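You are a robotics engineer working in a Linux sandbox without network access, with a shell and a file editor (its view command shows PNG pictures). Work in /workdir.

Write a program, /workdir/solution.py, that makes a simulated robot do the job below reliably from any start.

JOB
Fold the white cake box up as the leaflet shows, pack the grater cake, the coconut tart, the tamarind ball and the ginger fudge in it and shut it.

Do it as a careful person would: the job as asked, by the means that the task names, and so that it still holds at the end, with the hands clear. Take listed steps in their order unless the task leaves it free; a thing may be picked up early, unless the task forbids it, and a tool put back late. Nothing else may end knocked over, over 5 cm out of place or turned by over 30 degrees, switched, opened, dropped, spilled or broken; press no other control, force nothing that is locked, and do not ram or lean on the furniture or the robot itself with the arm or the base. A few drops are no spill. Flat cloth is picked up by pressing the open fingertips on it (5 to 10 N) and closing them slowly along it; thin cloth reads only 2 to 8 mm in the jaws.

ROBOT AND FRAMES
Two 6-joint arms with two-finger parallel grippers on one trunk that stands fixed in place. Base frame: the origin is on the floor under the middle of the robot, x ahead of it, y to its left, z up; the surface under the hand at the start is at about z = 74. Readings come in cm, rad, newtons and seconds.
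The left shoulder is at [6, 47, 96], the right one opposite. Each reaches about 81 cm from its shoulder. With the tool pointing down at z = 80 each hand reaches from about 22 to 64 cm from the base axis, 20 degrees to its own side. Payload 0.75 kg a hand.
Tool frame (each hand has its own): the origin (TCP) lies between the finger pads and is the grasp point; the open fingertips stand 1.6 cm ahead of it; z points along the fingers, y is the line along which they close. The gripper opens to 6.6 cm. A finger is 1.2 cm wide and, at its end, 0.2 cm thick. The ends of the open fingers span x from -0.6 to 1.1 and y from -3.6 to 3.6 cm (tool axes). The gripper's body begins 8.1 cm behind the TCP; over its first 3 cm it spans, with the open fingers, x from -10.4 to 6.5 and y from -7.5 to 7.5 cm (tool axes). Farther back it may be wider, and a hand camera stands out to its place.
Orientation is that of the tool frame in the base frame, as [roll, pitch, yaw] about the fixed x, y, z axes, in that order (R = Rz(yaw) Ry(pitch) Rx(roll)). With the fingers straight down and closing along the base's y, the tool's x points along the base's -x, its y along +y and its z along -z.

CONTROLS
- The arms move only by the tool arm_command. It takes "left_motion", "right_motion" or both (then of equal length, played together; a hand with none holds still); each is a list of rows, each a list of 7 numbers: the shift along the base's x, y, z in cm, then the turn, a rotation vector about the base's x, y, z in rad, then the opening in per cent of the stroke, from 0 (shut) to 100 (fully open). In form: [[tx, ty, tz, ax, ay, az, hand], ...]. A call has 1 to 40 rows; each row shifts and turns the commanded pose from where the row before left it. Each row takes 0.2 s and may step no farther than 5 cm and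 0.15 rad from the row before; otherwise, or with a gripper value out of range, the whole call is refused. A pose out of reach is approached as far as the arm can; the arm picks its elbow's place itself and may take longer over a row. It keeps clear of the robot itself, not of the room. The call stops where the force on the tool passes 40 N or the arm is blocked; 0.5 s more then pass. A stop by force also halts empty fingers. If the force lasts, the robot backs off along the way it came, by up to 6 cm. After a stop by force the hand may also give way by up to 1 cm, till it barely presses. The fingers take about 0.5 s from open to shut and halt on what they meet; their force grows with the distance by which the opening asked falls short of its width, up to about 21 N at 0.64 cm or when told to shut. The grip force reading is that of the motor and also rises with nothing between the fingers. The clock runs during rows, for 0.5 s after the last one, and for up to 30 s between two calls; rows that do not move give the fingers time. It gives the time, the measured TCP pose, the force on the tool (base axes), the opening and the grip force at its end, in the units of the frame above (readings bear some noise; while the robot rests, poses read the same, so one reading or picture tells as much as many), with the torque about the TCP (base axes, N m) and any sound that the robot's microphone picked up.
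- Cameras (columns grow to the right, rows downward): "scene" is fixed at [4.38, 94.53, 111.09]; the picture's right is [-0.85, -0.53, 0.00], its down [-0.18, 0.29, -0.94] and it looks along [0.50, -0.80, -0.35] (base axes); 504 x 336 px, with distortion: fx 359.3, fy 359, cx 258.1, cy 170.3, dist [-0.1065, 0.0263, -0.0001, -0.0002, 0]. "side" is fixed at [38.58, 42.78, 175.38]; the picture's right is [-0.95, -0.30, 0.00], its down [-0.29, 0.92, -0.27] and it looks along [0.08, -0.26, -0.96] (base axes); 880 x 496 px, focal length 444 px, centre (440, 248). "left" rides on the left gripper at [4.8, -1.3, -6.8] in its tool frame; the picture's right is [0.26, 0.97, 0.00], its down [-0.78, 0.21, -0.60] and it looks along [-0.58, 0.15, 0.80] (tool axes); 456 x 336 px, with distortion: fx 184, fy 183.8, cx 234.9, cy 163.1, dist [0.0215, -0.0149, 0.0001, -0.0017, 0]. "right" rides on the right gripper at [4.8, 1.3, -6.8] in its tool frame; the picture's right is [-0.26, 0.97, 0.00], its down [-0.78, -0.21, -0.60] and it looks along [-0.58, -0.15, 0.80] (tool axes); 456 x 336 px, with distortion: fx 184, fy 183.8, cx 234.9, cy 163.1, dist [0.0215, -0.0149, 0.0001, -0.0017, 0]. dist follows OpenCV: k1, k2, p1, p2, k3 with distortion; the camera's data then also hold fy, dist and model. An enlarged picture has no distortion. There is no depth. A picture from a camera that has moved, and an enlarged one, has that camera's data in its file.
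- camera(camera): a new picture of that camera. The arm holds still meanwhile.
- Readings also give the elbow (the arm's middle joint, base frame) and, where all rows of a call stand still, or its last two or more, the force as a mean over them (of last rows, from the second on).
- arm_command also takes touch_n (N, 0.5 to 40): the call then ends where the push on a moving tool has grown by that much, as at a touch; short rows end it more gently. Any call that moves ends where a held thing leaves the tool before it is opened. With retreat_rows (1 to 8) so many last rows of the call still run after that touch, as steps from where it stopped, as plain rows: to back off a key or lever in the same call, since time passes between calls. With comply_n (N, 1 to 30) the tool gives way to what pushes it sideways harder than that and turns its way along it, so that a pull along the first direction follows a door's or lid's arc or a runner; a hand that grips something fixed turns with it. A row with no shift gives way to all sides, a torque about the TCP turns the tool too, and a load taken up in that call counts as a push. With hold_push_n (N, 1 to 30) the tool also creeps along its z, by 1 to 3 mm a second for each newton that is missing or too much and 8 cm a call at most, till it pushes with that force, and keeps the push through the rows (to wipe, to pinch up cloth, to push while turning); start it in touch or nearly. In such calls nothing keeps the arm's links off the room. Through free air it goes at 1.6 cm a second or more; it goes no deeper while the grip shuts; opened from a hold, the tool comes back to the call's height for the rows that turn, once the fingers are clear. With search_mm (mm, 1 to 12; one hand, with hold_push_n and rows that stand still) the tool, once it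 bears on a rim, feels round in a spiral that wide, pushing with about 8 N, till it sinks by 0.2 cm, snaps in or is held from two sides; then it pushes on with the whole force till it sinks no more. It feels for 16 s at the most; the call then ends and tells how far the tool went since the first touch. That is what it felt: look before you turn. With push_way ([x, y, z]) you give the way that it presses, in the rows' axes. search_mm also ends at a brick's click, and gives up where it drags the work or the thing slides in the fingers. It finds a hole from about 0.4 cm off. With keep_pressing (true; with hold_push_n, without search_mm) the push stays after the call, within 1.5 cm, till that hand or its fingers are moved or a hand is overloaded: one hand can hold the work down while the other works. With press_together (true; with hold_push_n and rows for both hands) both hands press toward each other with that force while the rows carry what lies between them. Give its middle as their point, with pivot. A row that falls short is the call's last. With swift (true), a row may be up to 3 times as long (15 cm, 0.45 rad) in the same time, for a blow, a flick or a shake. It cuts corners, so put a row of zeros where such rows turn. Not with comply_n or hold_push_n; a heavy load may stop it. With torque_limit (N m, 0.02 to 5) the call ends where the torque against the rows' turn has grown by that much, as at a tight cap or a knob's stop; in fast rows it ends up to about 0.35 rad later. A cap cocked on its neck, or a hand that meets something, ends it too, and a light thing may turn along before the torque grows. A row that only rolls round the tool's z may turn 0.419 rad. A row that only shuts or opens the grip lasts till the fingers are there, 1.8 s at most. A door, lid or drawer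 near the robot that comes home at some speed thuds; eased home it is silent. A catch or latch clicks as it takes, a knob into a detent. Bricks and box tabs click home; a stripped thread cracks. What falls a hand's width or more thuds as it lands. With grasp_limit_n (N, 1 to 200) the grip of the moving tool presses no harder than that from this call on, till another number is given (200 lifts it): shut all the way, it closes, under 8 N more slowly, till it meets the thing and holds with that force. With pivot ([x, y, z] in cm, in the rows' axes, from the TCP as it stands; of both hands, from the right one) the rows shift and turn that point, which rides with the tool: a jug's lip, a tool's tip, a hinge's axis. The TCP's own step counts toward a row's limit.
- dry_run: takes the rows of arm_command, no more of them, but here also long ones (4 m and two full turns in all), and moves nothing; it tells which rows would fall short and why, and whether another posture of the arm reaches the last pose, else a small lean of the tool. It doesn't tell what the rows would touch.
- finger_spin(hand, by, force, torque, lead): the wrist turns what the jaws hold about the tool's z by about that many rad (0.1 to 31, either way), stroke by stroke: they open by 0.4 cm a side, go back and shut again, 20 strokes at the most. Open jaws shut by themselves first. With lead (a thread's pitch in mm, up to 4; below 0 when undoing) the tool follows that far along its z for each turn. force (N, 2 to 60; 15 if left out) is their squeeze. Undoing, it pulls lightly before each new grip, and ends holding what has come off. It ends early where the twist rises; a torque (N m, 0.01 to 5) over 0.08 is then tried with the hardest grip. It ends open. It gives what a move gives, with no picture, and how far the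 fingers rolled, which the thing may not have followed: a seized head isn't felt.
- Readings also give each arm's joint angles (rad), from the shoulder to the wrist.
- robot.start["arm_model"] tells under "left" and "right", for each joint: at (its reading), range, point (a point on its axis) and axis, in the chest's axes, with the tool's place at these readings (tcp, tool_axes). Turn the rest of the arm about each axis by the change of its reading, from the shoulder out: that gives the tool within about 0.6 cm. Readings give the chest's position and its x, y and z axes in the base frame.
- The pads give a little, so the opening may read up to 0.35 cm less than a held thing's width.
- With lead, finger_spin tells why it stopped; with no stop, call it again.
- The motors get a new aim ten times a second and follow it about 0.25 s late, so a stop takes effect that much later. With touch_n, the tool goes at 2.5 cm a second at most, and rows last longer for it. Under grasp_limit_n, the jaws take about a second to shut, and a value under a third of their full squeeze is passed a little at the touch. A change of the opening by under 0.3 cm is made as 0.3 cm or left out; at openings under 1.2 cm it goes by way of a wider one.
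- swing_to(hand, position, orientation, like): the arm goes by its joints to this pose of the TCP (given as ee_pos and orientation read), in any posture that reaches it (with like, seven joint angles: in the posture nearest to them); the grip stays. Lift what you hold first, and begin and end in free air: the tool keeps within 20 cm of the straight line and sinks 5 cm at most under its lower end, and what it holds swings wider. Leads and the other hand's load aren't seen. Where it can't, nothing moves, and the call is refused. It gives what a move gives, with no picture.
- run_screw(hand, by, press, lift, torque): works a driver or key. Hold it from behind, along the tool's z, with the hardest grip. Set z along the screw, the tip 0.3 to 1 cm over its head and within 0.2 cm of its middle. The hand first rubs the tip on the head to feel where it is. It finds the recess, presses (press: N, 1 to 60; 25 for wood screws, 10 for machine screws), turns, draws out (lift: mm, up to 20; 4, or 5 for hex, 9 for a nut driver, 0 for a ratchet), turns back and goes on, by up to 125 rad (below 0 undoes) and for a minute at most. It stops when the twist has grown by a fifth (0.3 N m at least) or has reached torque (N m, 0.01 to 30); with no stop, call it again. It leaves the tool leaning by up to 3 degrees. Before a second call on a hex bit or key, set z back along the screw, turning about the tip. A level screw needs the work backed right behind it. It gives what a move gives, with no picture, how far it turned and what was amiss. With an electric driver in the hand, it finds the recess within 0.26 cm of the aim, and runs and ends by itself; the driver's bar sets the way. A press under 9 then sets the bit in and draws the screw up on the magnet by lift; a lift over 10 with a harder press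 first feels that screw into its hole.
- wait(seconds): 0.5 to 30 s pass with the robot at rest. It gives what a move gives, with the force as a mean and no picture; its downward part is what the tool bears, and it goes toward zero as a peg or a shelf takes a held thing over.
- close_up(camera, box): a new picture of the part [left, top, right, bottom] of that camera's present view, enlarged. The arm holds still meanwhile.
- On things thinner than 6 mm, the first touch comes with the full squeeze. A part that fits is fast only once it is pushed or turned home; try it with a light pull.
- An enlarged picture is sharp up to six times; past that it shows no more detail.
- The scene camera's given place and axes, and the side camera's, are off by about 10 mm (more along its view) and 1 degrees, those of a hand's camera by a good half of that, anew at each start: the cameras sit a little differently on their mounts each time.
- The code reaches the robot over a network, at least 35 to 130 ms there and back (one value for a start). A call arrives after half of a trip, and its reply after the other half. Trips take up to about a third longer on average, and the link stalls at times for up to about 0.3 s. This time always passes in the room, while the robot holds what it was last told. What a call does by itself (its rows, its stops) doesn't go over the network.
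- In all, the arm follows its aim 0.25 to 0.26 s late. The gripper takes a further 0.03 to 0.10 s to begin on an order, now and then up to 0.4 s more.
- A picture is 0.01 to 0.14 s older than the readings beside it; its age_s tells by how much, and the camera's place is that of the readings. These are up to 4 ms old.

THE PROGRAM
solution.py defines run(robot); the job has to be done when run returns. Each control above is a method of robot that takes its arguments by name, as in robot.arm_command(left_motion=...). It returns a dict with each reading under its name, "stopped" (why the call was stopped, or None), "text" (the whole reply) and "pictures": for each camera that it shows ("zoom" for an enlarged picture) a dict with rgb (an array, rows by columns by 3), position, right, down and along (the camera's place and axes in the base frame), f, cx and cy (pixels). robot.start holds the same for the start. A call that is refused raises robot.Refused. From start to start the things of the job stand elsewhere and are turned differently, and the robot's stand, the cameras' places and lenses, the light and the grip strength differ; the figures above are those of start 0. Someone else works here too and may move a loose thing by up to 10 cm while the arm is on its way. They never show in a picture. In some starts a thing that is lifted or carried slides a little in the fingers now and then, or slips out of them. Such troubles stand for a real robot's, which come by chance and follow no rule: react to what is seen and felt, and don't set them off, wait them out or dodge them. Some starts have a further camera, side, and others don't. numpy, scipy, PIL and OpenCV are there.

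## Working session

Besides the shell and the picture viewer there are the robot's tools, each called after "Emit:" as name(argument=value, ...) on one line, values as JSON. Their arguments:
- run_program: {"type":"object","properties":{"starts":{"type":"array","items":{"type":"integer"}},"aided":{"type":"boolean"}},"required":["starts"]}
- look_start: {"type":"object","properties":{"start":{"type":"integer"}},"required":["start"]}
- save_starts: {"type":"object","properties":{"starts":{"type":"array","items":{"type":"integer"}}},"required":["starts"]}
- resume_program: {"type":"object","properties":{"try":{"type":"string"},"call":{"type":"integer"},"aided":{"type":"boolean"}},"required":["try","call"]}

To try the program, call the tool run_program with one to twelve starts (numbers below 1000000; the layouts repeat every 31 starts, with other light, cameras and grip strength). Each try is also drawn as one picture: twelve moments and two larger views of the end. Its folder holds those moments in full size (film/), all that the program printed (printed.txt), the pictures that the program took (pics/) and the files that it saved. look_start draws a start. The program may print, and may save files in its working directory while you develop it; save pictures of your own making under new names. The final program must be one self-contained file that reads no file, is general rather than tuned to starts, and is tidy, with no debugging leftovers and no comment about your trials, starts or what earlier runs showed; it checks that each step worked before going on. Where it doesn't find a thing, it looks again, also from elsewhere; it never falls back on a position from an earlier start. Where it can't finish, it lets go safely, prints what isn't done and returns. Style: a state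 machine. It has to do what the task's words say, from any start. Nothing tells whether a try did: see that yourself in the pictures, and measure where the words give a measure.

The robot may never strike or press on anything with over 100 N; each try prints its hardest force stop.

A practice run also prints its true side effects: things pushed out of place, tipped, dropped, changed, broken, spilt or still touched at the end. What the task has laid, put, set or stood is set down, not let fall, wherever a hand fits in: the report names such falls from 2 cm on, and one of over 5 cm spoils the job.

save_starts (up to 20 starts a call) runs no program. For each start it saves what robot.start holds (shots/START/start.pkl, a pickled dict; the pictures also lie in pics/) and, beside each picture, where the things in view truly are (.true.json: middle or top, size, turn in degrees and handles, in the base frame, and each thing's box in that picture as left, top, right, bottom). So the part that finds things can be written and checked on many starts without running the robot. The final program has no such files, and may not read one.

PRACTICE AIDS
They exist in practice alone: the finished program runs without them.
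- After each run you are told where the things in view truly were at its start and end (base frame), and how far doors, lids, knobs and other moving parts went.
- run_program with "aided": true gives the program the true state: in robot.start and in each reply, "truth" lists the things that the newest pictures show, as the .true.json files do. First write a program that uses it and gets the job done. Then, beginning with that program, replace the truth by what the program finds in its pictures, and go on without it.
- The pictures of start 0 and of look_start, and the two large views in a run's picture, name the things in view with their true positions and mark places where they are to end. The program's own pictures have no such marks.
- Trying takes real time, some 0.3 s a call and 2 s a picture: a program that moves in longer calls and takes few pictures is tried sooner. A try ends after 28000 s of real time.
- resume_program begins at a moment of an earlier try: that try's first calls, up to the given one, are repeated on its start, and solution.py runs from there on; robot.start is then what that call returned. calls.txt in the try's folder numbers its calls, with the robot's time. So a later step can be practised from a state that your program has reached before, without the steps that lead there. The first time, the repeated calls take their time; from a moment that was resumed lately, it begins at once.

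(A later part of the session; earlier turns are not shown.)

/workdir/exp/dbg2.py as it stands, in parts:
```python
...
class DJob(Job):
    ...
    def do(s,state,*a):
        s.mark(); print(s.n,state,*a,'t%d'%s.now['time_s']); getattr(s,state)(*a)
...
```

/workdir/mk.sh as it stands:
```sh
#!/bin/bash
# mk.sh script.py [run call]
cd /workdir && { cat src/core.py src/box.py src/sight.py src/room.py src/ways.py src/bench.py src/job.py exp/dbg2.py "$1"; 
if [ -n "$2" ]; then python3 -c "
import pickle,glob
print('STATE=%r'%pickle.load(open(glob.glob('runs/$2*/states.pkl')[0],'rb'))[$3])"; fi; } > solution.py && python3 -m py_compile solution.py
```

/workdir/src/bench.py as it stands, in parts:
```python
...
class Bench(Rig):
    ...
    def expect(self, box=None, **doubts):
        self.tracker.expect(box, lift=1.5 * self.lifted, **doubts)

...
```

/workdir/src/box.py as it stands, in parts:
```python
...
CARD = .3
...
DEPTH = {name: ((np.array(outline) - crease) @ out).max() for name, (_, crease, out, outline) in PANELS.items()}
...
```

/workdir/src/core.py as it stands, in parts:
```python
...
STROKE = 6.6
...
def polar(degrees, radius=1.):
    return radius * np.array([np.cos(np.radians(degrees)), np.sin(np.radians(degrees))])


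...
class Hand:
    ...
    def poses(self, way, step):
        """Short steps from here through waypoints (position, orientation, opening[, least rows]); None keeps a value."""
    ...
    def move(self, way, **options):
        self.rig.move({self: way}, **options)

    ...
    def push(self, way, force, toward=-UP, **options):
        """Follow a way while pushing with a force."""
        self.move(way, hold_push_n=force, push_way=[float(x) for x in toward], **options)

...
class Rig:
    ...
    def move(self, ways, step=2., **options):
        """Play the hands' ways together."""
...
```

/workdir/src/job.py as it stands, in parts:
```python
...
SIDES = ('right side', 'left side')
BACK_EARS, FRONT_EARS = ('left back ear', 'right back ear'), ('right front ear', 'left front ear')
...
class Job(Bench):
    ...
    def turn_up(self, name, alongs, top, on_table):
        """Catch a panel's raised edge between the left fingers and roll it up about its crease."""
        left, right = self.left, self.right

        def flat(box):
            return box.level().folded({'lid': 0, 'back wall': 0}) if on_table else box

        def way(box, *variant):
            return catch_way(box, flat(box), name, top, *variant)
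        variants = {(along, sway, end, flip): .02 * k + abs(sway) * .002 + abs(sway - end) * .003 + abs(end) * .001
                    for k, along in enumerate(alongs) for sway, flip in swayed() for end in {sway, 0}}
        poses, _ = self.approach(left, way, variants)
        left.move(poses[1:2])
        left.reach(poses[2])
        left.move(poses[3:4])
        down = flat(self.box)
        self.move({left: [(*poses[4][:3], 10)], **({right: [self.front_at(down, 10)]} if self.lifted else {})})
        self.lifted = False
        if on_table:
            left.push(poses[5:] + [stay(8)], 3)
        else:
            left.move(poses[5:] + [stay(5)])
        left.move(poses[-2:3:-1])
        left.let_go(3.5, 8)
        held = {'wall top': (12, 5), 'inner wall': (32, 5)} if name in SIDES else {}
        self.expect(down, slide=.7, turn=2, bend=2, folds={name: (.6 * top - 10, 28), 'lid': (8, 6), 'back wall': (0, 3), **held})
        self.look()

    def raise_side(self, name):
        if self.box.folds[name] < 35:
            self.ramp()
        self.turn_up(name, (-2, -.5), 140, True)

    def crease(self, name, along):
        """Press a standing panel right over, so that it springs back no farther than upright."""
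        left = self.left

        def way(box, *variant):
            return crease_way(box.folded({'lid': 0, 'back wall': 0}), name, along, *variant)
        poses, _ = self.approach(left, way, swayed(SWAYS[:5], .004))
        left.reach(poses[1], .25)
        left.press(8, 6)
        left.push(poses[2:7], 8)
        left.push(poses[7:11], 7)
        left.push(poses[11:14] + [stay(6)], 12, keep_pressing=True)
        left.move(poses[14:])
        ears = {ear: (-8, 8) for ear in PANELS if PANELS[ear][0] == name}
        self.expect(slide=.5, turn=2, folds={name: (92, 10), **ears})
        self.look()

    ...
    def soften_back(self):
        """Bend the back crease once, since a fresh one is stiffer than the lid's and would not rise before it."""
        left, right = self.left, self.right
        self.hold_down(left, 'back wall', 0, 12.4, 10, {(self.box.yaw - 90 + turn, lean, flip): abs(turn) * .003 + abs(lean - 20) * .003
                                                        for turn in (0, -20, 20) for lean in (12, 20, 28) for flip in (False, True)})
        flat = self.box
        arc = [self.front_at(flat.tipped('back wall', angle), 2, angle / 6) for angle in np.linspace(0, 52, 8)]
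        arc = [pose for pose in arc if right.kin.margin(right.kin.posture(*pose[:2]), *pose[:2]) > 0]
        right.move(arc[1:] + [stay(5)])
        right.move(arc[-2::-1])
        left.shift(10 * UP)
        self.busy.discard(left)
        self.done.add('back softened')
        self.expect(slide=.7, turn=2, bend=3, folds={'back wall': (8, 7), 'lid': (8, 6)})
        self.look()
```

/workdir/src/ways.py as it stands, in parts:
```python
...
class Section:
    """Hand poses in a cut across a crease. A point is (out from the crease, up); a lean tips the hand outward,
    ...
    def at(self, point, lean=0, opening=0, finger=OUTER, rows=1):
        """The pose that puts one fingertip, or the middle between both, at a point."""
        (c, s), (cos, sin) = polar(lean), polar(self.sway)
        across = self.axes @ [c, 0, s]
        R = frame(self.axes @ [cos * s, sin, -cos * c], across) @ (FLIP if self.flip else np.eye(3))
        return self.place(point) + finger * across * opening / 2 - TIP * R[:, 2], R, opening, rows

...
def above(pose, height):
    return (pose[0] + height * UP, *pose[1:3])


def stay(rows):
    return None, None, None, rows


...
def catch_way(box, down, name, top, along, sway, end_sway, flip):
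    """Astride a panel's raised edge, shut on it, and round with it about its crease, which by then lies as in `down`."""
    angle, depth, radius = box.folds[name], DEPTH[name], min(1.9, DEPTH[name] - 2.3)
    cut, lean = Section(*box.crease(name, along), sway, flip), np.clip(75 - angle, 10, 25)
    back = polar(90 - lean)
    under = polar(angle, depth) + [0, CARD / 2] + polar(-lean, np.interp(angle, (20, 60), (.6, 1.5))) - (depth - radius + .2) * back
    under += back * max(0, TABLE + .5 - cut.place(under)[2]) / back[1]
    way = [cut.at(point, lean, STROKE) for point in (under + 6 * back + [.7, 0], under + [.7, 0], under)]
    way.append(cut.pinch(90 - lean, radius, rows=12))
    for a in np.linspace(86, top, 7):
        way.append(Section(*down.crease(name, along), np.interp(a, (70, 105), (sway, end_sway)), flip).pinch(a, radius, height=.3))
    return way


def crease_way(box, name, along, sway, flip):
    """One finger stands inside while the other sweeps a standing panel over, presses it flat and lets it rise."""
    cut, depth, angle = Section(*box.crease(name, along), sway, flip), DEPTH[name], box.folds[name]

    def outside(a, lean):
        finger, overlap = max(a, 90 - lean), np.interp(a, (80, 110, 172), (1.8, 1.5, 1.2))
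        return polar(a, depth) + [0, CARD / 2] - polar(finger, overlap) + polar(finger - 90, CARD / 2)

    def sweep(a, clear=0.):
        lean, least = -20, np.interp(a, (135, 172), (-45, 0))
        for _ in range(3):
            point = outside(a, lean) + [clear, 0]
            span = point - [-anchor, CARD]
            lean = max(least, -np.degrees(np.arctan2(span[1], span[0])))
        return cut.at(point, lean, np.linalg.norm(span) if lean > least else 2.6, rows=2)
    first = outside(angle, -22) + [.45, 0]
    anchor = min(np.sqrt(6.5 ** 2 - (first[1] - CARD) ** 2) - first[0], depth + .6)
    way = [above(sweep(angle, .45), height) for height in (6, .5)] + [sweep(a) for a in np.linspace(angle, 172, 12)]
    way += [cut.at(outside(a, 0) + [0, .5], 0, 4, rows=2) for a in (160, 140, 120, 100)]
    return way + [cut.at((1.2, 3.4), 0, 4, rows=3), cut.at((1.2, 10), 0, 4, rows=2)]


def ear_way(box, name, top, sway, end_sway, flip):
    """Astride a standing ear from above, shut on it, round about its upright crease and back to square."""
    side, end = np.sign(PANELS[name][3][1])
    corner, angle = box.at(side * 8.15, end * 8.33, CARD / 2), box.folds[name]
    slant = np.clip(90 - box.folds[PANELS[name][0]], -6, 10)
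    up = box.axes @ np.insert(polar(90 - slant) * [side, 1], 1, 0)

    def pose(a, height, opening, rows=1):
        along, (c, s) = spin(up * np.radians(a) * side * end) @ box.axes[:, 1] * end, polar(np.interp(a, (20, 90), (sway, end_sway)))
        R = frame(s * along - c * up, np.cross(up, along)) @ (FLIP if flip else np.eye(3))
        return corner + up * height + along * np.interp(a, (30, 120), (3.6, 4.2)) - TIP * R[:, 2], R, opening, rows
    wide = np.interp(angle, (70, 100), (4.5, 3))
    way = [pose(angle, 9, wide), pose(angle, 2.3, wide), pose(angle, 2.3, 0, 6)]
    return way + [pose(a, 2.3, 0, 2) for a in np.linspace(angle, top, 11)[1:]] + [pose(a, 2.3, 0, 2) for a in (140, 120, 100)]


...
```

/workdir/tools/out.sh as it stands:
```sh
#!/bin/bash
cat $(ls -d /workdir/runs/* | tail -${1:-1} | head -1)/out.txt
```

```bash
cd /workdir; tools/out.sh
```

```text
206 crease right side 0 t244
      207  l w6.56 (5.0 -0.0 6.0) (10.9 -0.0 8.9) F -7 8 4
   211 0.88 0.3s (42.9 22.3 10) d[-0.5 -0.3 -0. ] -0 top=10/11 inner=33/35 lid=12/? Lside=73/74 Rside=70/70
      212  l w6.56 (5.3 0.1 6.2) (11.2 0.1 9.1) F -7 7 -2
      l [0, 1] m0.38
      213  l w6.56 (5.2 0.2 1.0) (11.1 0.2 3.9) F 2 -2 4
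      214  l w6.56 (5.3 -0.0 0.8) (11.2 -0.0 3.6) F -7 9 3
      215  l w6.56 (5.5 -0.1 0.3) (11.4 -0.1 3.2) F -8 6 11
      216  l w2.65 (6.6 -0.0 1.2) (8.5 0.0 3.1) F 4 -1 4
      217  l w2.65 (4.2 -0.1 0.4) (6.3 -0.1 1.9) F 2 6 8
      218  l w2.92 (2.7 -0.0 1.6) (5.7 0.0 1.7) F 4 8 15
      219  l w3.98 (3.0 -0.0 7.8) (6.9 -0.1 7.6) F -2 2 -6
   223 0.89 1.4s (41.1 22.2 16) d[-0.4 -0.3 -0. ] -1 Rside=83/83
223 crease left side 0 t263
      224  l w6.60 (-11.0 -0.0 9.6) (-5.1 0.1 6.7) F 8 -9 -5
   228 0.89 0.3s (41.1 22.2 16) d[-0.4 -0.4 -0. ] 0
      229  l w6.60 (-11.0 -0.1 9.4) (-5.1 -0.1 6.4) F -8 8 1
      l [0, 0] m0.34
      230  l w6.60 (-11.1 0.2 3.9) (-5.2 0.2 0.9) F 3 -3 3
      231  l w6.60 (-10.8 -0.2 3.7) (-4.9 -0.1 0.8) F -7 9 3
      232  l w6.43 (-10.6 -0.2 3.2) (-4.9 -0.1 0.3) F -8 13 14
      233  l w2.69 (-8.1 0.0 2.7) (-6.2 0.0 0.8) F -11 8 5
      234  l w2.52 (-5.6 -0.3 1.8) (-3.5 -0.3 0.4) F 2 -6 6
      235  l w2.92 (-4.5 -0.5 0.9) (-1.6 -0.5 1.0) F -5 -4 15
      236  l w3.98 (-9.0 0.7 8.5) (-5.0 0.8 8.4) F 0 2 -6
   240 0.88 3.4s (44.8 21.7 5) d[-0.5 -0.4 -0.1] -0 Lside=69/70
240 turn_ear left back ear t284
   245 0.88 0.3s (44.8 21.8 5) d[-0.4 -0.3 -0.1] -0
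      l [0, 0, 0] m0.28
   256 0.91 1.9s (44.7 21.7 5) d[-0.5 -0.3 -0. ] 0 Lside=76/77 Lbear=85/85
256 turn_ear right back ear t312
   261 0.91 0.3s (44.7 21.7 5) d[-0.5 -0.3 -0. ] 0
      l [0, 0, 1] m0.41
   272 0.90 1.9s (44.5 21.8 6) d[-0.5 -0.3 -0. ] -0 Rbear=87/86
272 soften_back t336
   277 0.87 0.3s (44.5 21.8 6) d[-0.5 -0.3 -0. ] -0
      l [-84, 20, 0] m0.48
      281  r w0.20 (-3.4 -4.0 21.2) F -11 -16 3
      282  r w0.27 (-4.8 -15.5 2.3) F -5 -2 6
   287 0.89 1.0s (44.0 21.6 6) d[-0.5 -0.3 -0.1] -0 inner=32/31 bwall=8/7
END 287
```

```bash
cd /workdir; python3 - <<'E'
s=open('src/ways.py').read()
a=s.index('def crease_way'); b=s.index('def ear_way')
s=s[:a]+'''def crease_way(box, name, along, sway, flip):
    """One finger stands inside while the other sweeps a standing panel over, presses it flat and lets it rise."""
    cut, depth, angle = Section(*box.crease(name, along), sway, flip), DEPTH[name], box.folds[name]

    def outside(a, lean):
        finger, radius = max(a, 90 - lean), np.interp(a, (147, 172), (2.2, 3))
        return polar(a, depth) + [0, CARD / 2] - polar(finger, depth - radius) + polar(finger - 90, CARD / 2)

    def sweep(a, anchor, clear=0.):
        lean = -20
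        for _ in range(4):
            point = outside(a, lean) + [clear, 0]
            span = point - anchor
            lean = -np.degrees(np.arctan2(span[1], span[0]))
        return cut.at(point, lean, min(STROKE, np.linalg.norm(span)), rows=2)
    first = outside(angle, -20) + [.4, 0]
    near, far = (max(first[0] - np.sqrt(6.55 ** 2 - (first[1] - CARD) ** 2), -depth - .6), CARD), (-depth - 1.2, 2 * CARD)
    way = [above(sweep(angle, near, .4), height) for height in (7, .5)] + [sweep(a, near) for a in np.linspace(angle, 147, 9)]
    way += [sweep(a, far) for a in (154, 163, 172)]
    way += [cut.at(outside(a, 0) + [0, .5], 0, 4.5, rows=2) for a in (160, 140, 120)]
    return way + [cut.at((1.2, 3.4), 0, 4.5, rows=4), cut.at((1.2, 10), 0, 4.5, rows=2)]


'''+s[b:]
open('src/ways.py','w').write(s)
s=open('src/job.py').read()
s=s.replace('''        left.push(poses[2:7], 8)
        left.push(poses[7:11], 7)
''','''        left.push(poses[2:7], 9)
        left.push(poses[7:11], 10)
''')
open('src/job.py','w').write(s)
E
cat > exp/s2.py <<'E'
def script(j):
    j.expect(folds={'inner wall':(34,4),'wall top':(11,4)})
    j.verbose='l'
    for n in SIDES: j.do('crease',n,-2)
    j.verbose=''
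    for n in BACK_EARS: j.do('turn_ear',n)
    j.do('soften_back')
E
./mk.sh exp/s2.py 116 206
```

```text
(no output)
```

Emit:
resume_program(try="116_start0", call=206, aided=true)

```text
start 0: the program ran to its end; ended at 355 s after 80 calls; force stops 0; side effects: sweet box inner is still touched; picture: runs/119_start0/film.png
truly, at the start (base frame, cm): white cake box middle [41.0, 19.8, 74.1], turned 17.0 degrees; grater cake middle [45.0, -8.2, 75.5], turned -69.0 degrees; white cake box inside top [41.0, 19.9, 74.3], turned 17.0 degrees; coconut tart middle [47.3, -15.9, 75.4], turned -73.0 degrees; tamarind ball middle [53.0, -5.7, 75.7], turned -73.0 degrees; ginger fudge middle [55.4, -13.4, 75.4], turned 7.0 degrees; white cake box left side middle [30.9, 16.7, 74.1], turned to 0.0 degrees (shut 90.0, open 0.0); white cake box left front ear middle [34.1, 5.9, 74.1], turned to -0.0 degrees (shut 90.0, open 0.0); white cake box front wall middle [44.2, 9.1, 74.1], turned to -0.0 degrees (shut 90.0, open 0.0); white cake box wall top middle [45.0, 6.4, 74.1], turned to -0.0 degrees (shut 90.0, open 0.0); white cake box left back ear middle [27.7, 27.3, 74.1], turned to 0.0 degrees (shut 90.0, open 0.0); cooling tray middle [50.2, -10.8, 74.6], turned -73.0 degrees; white cake box inner wall middle [45.8, 3.8, 74.1], turned to 0.0 degrees (shut 90.0, open 0.0); white cake box back wall middle [37.9, 30.4, 74.1], turned to -0.0 degrees (shut 90.0, open 0.0); white cake box right side middle [51.2, 22.8, 74.1], turned to 0.0 degrees (shut 90.0, open 0.0); white cake box right front ear middle [54.4, 12.0, 74.1], turned to -0.0 degrees (shut 90.0, open 0.0)
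truly, at the end (base frame, cm): white cake box middle [44.2, 22.0, 74.3], turned 6.0 degrees; grater cake middle [45.0, -8.2, 75.5], turned -69.0 degrees; white cake box inside top [44.2, 22.1, 74.5], turned 6.0 degrees; coconut tart middle [47.3, -15.9, 75.4], turned -73.0 degrees; tamarind ball middle [53.0, -5.7, 75.7], turned -73.0 degrees; ginger fudge middle [55.4, -13.4, 75.4], turned 7.0 degrees; white cake box inner wall middle [45.9, 6.2, 76.6], turned to 30.6 degrees (shut 90.0, open 0.0); white cake box wall top middle [45.7, 8.1, 74.7], turned to 13.6 degrees (shut 90.0, open 0.0); white cake box left front ear middle [36.6, 9.8, 76.7], turned to -1.2 degrees (shut 90.0, open 0.0); white cake box front wall middle [45.4, 10.9, 74.5], turned to 2.1 degrees (shut 90.0, open 0.0); white cake box right back ear middle [49.3, 31.1, 77.4], turned to 85.7 degrees (shut 90.0, open 0.0); white cake box back wall middle [43.0, 33.0, 74.5], turned to 6.8 degrees (shut 90.0, open 0.0); white cake box left back ear middle [37.2, 29.9, 77.2], turned to 83.9 degrees (shut 90.0, open 0.0); white cake box lid middle [41.9, 43.2, 77.2], turned to 10.9 degrees (shut 90.0, open 0.0); white cake box right front ear middle [54.1, 11.7, 76.9], turned to -1.2 degrees (shut 90.0, open 0.0); white cake box right lid wing middle [51.4, 44.5, 77.5], turned to 0.4 degrees (shut 90.0, open 0.0)
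truly, parts that move: white cake box left side turns from 90 (shut) to 0 (open) degrees: 0 at the start, 0 to 133.3 on the way, 75.3 at the end; white cake box left front ear turns from 90 (shut) to 0 (open) degrees: -0 at the start, -2 to -0 on the way, -1.2 at the end; white cake box front wall turns from 90 (shut) to 0 (open) degrees: -0 at the start, -2.3 to 2.1 on the way, 2.1 at the end; white cake box wall top turns from 90 (shut) to 0 (open) degrees: -0 at the start, -6.6 to 13.6 on the way, 13.6 at the end; white cake box left back ear turns from 90 (shut) to 0 (open) degrees: 0 at the start, -1.1 to 152 on the way, 83.9 at the end; white cake box inner wall turns from 90 (shut) to 0 (open) degrees: 0 at the start, -9.3 to 38.7 on the way, 30.6 at the end; white cake box back wall turns from 90 (shut) to 0 (open) degrees: -0 at the start, -2.2 to 60 on the way, 6.8 at the end; white cake box right side turns from 90 (shut) to 0 (open) degrees: 0 at the start, 0 to 136.8 on the way, 76.7 at the end
```

```bash
cd /workdir; tools/out.sh
```

```text
206 crease right side -2 t244
      207  l w6.46 (4.8 -2.0 7.0) (11.0 -2.0 8.9) F -8 8 4
   211 0.85 0.4s (42.9 22.2 10) d[-0.5 -0.4 -0. ] -0 top=10/11 inner=33/35 lid=12/? Lside=74/74 Rside=69/70
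      212  l w6.46 (5.1 -1.9 7.3) (11.2 -1.9 9.2) F -9 9 -1
      l [0, 1] m0.37
      213  l w6.46 (5.0 -1.8 0.9) (11.1 -1.8 2.8) F 3 -1 3
      214  l w6.46 (5.0 -2.2 0.8) (11.2 -2.2 2.7) F -7 9 4
      215  l w6.49 (5.2 -2.4 0.3) (11.4 -2.4 2.3) F -10 8 12
      216  l w3.91 (5.8 -2.5 0.3) (8.9 -2.4 2.8) F 3 -2 13
      217  l w1.70 (5.4 -2.0 0.4) (6.7 -2.1 1.5) F 1 -1 13
      218  l w3.43 (3.6 -2.0 0.7) (7.0 -1.9 0.9) F 3 4 15
      219  l w4.45 (2.7 -1.6 7.8) (7.2 -1.6 7.5) F -3 1 -6
   223 0.89 1.5s (40.9 22.3 17) d[-0.4 -0.3 -0. ] -0 Rside=78/78
223 crease left side -2 t264
      224  l w6.49 (-11.1 -2.1 9.5) (-4.9 -2.0 7.6) F 8 -11 -3
   228 0.88 0.3s (40.9 22.3 16) d[-0.4 -0.3 -0. ] -1
      229  l w6.49 (-10.9 -1.9 9.5) (-4.7 -2.0 7.4) F 1 -2 4
      l [0, 0] m0.37
      230  l w6.49 (-11.2 -1.8 2.9) (-5.0 -1.8 0.9) F 1 0 4
      231  l w6.49 (-10.9 -2.2 2.8) (-4.7 -2.2 0.8) F -7 8 3
      232  l w6.32 (-10.7 -2.4 2.2) (-4.7 -2.3 0.3) F -8 11 15
      233  l w3.94 (-8.2 -2.3 2.6) (-5.0 -2.3 0.3) F -7 8 13
      234  l w1.97 (-6.9 -2.2 1.6) (-5.3 -2.2 0.4) F 3 -8 8
      235  l w3.57 (-5.4 -2.5 0.2) (-1.9 -2.6 0.2) F -6 -6 16
      236  l w4.49 (-8.7 -1.2 8.3) (-4.2 -1.1 8.2) F -1 2 -7
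   240 0.90 1.5s (44.4 21.9 6) d[-0.5 -0.3 -0. ] -0
240 turn_ear left back ear t284
   245 0.88 0.3s (44.4 21.9 6) d[-0.5 -0.3 -0. ] -0
      l [0, 0, 0] m0.29
   256 0.90 2.0s (44.4 21.8 6) d[-0.5 -0.3 -0. ] -0 Lbear=85/85
256 turn_ear right back ear t310
   261 0.92 0.4s (44.4 21.8 6) d[-0.4 -0.3 -0. ] 0
      l [0, 0, 1] m0.39
   271 0.90 2.0s (44.2 21.9 7) d[-0.5 -0.3 -0. ] -0 Rbear=88/87
271 soften_back t334
   276 0.87 0.3s (44.2 21.9 7) d[-0.5 -0.3 -0. ] -0
      l [-83, 20, 0] m0.47
   286 0.89 1.1s (43.8 21.7 6) d[-0.4 -0.3 -0.1] -0 inner=32/31 bwall=8/7
END 286
```

```bash
cd /workdir; python3 - <<'E'
s=open('src/ways.py').read()
a=s.index('def crease_way'); b=s.index('def ear_way')
s=s[:a]+'''def crease_way(box, name, along, sway, flip):
    """One finger stands inside while the other sweeps a standing panel over, presses it flat and lets it rise."""
    cut, depth, angle = Section(*box.crease(name, along), sway, flip), DEPTH[name], box.folds[name]

    def outside(a):
        finger, overlap = max(a, np.interp(a, (75, 120), (110, 128))), np.interp(a, (80, 110, 172), (1.8, 1.5, 1.2))
        return polar(a, depth) + [0, CARD / 2] - polar(finger, overlap) + polar(finger - 90, CARD / 2)

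    def span(point, anchor):
        d = point - [-anchor, CARD]
        return cut.at(point, -np.degrees(np.arctan2(d[1], d[0])), np.linalg.norm(d), rows=2)
    first = outside(angle) + [.45, 0]
    anchor = min(np.sqrt(6.5 ** 2 - (first[1] - CARD) ** 2) - first[0], depth + .6)
    way = [above(span(first, anchor), height) for height in (7, .5)] + [span(outside(a), anchor) for a in np.linspace(angle, 150, 9)]
    way += [span(outside(163), depth + 1), cut.at(outside(172), 3, 3, rows=4)]
    way += [cut.at(outside(a) + [0, .5], 0, 4, rows=2) for a in (160, 140, 120, 100, 85)]
    return way + [cut.at((1.2, 3.4), 0, 4, rows=2), cut.at((1.2, 10), 0, 4, rows=2)]


'''+s[b:]
s=s.replace("min(1.9, DEPTH[name] - 2.3)","DEPTH[name] - 2.4")
open('src/ways.py','w').write(s)
s=open('src/job.py').read()
s=s.replace('''        left.push(poses[2:7], 9)
        left.push(poses[7:11], 10)
        left.push(poses[11:14] + [stay(6)], 12, keep_pressing=True)
        left.move(poses[14:])
''','''        left.push(poses[2:11], 10)
        left.push(poses[11:13] + [stay(6)], 12, keep_pressing=True)
        left.move(poses[13:])
''')
s=s.replace("            left.push(poses[5:] + [stay(8)], 3)\n","            left.push(poses[5:] + [stay(8)] + (poses[-2:-5:-1] + poses[-3:] + [stay(8)]) * CYC, 3)\n")
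s=s.replace("self.turn_up(name, (-2, -.5), 140, True)","self.turn_up(name, (-2, -.5), 147, True)")
s=s.replace("np.linspace(0, 52, 8)","np.linspace(0, 48, 8)")
open('src/job.py','w').write(s)
E
cat > exp/s2.py <<'E'
def script(j):
    global CYC
    CYC=0; j.do('raise_side',SIDES[0]); j.verbose='l'; CYC=1; j.do('raise_side',SIDES[1]); j.verbose=''
    CYC=2; j.do('raise_side',SIDES[0]); CYC=0; j.do('raise_side',SIDES[1])
E
./mk.sh exp/s2.py 116 159
```

```text
(no output)
```

Emit:
resume_program(try="116_start0", call=159, aided=true)

```text
start 0: the program ran to its end; ended at 299 s after 79 calls; force stops 0; side effects: sweet box inner is still touched; picture: runs/120_start0/film.png
truly, at the start (base frame, cm): white cake box middle [41.0, 19.8, 74.1], turned 17.0 degrees; grater cake middle [45.0, -8.2, 75.5], turned -69.0 degrees; white cake box inside top [41.0, 19.9, 74.3], turned 17.0 degrees; coconut tart middle [47.3, -15.9, 75.4], turned -73.0 degrees; tamarind ball middle [53.0, -5.7, 75.7], turned -73.0 degrees; ginger fudge middle [55.4, -13.4, 75.4], turned 7.0 degrees; white cake box left side middle [30.9, 16.7, 74.1], turned to 0.0 degrees (shut 90.0, open 0.0); white cake box left front ear middle [34.1, 5.9, 74.1], turned to -0.0 degrees (shut 90.0, open 0.0); white cake box front wall middle [44.2, 9.1, 74.1], turned to -0.0 degrees (shut 90.0, open 0.0); white cake box wall top middle [45.0, 6.4, 74.1], turned to -0.0 degrees (shut 90.0, open 0.0); white cake box left back ear middle [27.7, 27.3, 74.1], turned to 0.0 degrees (shut 90.0, open 0.0); cooling tray middle [50.2, -10.8, 74.6], turned -73.0 degrees; white cake box inner wall middle [45.8, 3.8, 74.1], turned to 0.0 degrees (shut 90.0, open 0.0); white cake box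 back wall middle [37.9, 30.4, 74.1], turned to -0.0 degrees (shut 90.0, open 0.0); white cake box right side middle [51.2, 22.8, 74.1], turned to 0.0 degrees (shut 90.0, open 0.0); white cake box right front ear middle [54.4, 12.0, 74.1], turned to -0.0 degrees (shut 90.0, open 0.0)
truly, at the end (base frame, cm): white cake box middle [43.4, 22.4, 74.2], turned 10.0 degrees; grater cake middle [45.0, -8.2, 75.5], turned -69.0 degrees; white cake box inside top [43.4, 22.6, 74.3], turned 10.0 degrees; coconut tart middle [47.3, -15.9, 75.4], turned -73.0 degrees; tamarind ball middle [53.0, -5.7, 75.7], turned -73.0 degrees; ginger fudge middle [55.4, -13.4, 75.4], turned 7.0 degrees; white cake box inner wall middle [46.3, 6.8, 76.0], turned to 39.4 degrees (shut 90.0, open 0.0); white cake box wall top middle [45.9, 8.7, 74.2], turned to 7.9 degrees (shut 90.0, open 0.0); white cake box left front ear middle [37.0, 9.8, 76.6], turned to -1.4 degrees (shut 90.0, open 0.0); white cake box front wall middle [45.4, 11.5, 74.1], turned to 0.0 degrees (shut 90.0, open 0.0); white cake box left side middle [35.0, 20.9, 76.6], turned to 81.4 degrees (shut 90.0, open 0.0); white cake box right front ear middle [53.8, 12.9, 76.6], turned to -1.4 degrees (shut 90.0, open 0.0); white cake box left back ear middle [33.0, 31.7, 76.6], turned to -1.0 degrees (shut 90.0, open 0.0); cooling tray middle [50.2, -10.8, 74.6], turned -73.0 degrees; white cake box right side middle [51.7, 24.0, 76.6], turned to 82.0 degrees (shut 90.0, open 0.0); white cake box back wall middle [41.4, 33.4, 74.2], turned to -0.2 degrees (shut 90.0, open 0.0)
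truly, parts that move: white cake box left side turns from 90 (shut) to 0 (open) degrees: 0 at the start, 0 to 139.8 on the way, 81.4 at the end; white cake box left front ear turns from 90 (shut) to 0 (open) degrees: -0 at the start, -10.9 to 0.4 on the way, -1.4 at the end; white cake box front wall turns from 90 (shut) to 0 (open) degrees: -0 at the start, -2.2 to 7.3 on the way, 0 at the end; white cake box wall top turns from 90 (shut) to 0 (open) degrees: -0 at the start, -0.3 to 14.8 on the way, 7.9 at the end; white cake box left back ear turns from 90 (shut) to 0 (open) degrees: 0 at the start, -10.9 to 2.3 on the way, -1 at the end; white cake box inner wall turns from 90 (shut) to 0 (open) degrees: 0 at the start, 0 to 40.3 on the way, 39.4 at the end; white cake box back wall turns from 90 (shut) to 0 (open) degrees: -0 at the start, -2.7 to 3.4 on the way, -0.2 at the end; white cake box right side turns from 90 (shut) to 0 (open) degrees: 0 at the start, 0 to 139.5 on the way, 82 at the end
```

```bash
cd /workdir; tools/out.sh
```

```text
159 raise_side right side t182
   164 0.97 0.3s (43.1 22.5 10) d[-0.5 -0.3  0. ] -0 fwall=8/7 top=6/7 inner=20/19 lid=16/16
   169 0.95 0.3s (43.2 22.5 10) d[-0.5 -0.4  0. ] -0
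      l [0, 0, 0, 1] m0.08
   181 0.88 2.3s (42.9 21.8 10) d[-0.5 -0.3 -0. ] 0 fwall=5/1 top=11/12 inner=31/33 Rside=76/76
181 raise_side left side t209
   186 0.89 0.3s (43.0 23.0 10) d[-0.5 -0.4 -0. ] 0 top=7/6 inner=22/24
      187  l w6.60 (-15.7 -0.6 8.3) (-9.8 0.3 11.1) F 0 -2 4
   191 0.90 0.4s (42.9 23.1 10) d[-0.5 -0.3 -0. ] 0
      192  l w6.60 (-15.7 -0.5 7.7) (-9.7 0.3 10.4) F -1 -3 4
      l [-2, 0, 0, 0] m0.08
      193  l w6.60 (-13.3 -2.2 2.7) (-7.3 -1.3 5.3) F -5 8 3
      194  l w6.60 (-12.4 -2.2 2.4) (-6.5 -1.4 5.1) F -6 7 4
      195  l w0.34 (-9.1 -0.4 6.8) F 4 -5 -5
      196  l w0.24 (-8.6 -2.2 2.8) F -5 10 1
      197  l w0.31 (-6.4 -2.4 1.8) F -7 3 5
      198  l w0.20 (-8.3 -2.1 2.8) F 6 -13 -6
      199  l w3.50 (-10.3 -1.9 10.6) (-6.8 -1.9 10.8) F -1 2 -6
   203 0.87 2.1s (43.0 22.2 9) d[-0.5 -0.4 -0. ] -1 top=12/10 inner=31/35 lid=11/? Lside=80/80
203 raise_side right side t241
   208 0.87 0.3s (43.1 22.2 9) d[-0.4 -0.3 -0. ] -1
      l [-2, 0, 0, 1] m0.08
   221 0.88 2.3s (43.0 22.1 10) d[-0.4 -0.3 -0. ] -0 Rside=82/82
221 raise_side left side t274
   226 0.87 0.3s (43.0 22.1 10) d[-0.4 -0.3 -0. ] -0
      l [-2, 0, 0, 0] m0.08
   238 0.89 2.3s (42.9 22.1 10) d[-0.5 -0.3 -0. ] 0
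END 238
```

```bash
cd /workdir; ls; ls src exp tools; wc -l src/*.py; cat mk.sh
```

```text
__pycache__
exp
mk.sh
pics
runs
shots
solution.py
src
start0
tools
view
exp:
arm.py
core_old.py
dbg.py
dbg2.py
e1.py
e10.py
e11.py
e12.py
e13.py
e14.py
e15.py
e16.py
e17.py
e18.py
e19.py
e2.py
e20.py
e21.py
e22.py
e23.py
e24.py
e25.py
e26.py
e27.py
e28.py
e29.py
e3.py
e30.py
e31.py
e32.py
e33.py
e34.py
e35.py
e36.py
e37.py
e38.py
e39.py
e4.py
e40.py
e41.py
e42.py
e43.py
e44.py
e45.py
e46.py
e47.py
e48.py
e49.py
e5.py
e50.py
e51.py
e52.py
e53.py
e54.py
e55.py
e56.py
e57.py
e58.py
e59.py
e6.py
e60.py
e61.py
e62.py
e63.py
e64.py
e65.py
e66.py
e67.py
e68.py
e69.py
e7.py
e70.py
e71.py
e72.py
e73.py
e74.py
e75.py
e76.py
e77.py
e78.py
e79.py
e8.py
e9.py
kin.py
lib.py
model0.py
ops.py
ops2.py
ops2_old.py
s1.py
s2.py

src:
bench.py
box.py
core.py
job.py
room.py
sight.py
ways.py

tools:
arm.py
cal.py
edges.py
layouts.py
mont.py
out.sh
pics.py
plan1.py
plan2.py
plan3.py
reach.py
s1.py
show.py
t1.py
t2.py
t3.py
t4.py
t5.py
t6.py
topview.py
v0.py
v1.py
  115 src/bench.py
   95 src/box.py
  274 src/core.py
  211 src/job.py
  103 src/room.py
  336 src/sight.py
  132 src/ways.py
 1266 total
#!/bin/bash
# mk.sh script.py [run call]
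cd /workdir && { cat src/core.py src/box.py src/sight.py src/room.py src/ways.py src/bench.py src/job.py exp/dbg2.py "$1"; 
if [ -n "$2" ]; then python3 -c "
import pickle,glob
print('STATE=%r'%pickle.load(open(glob.glob('runs/$2*/states.pkl')[0],'rb'))[$3])"; fi; } > solution.py && python3 -m py_compile solution.py
```

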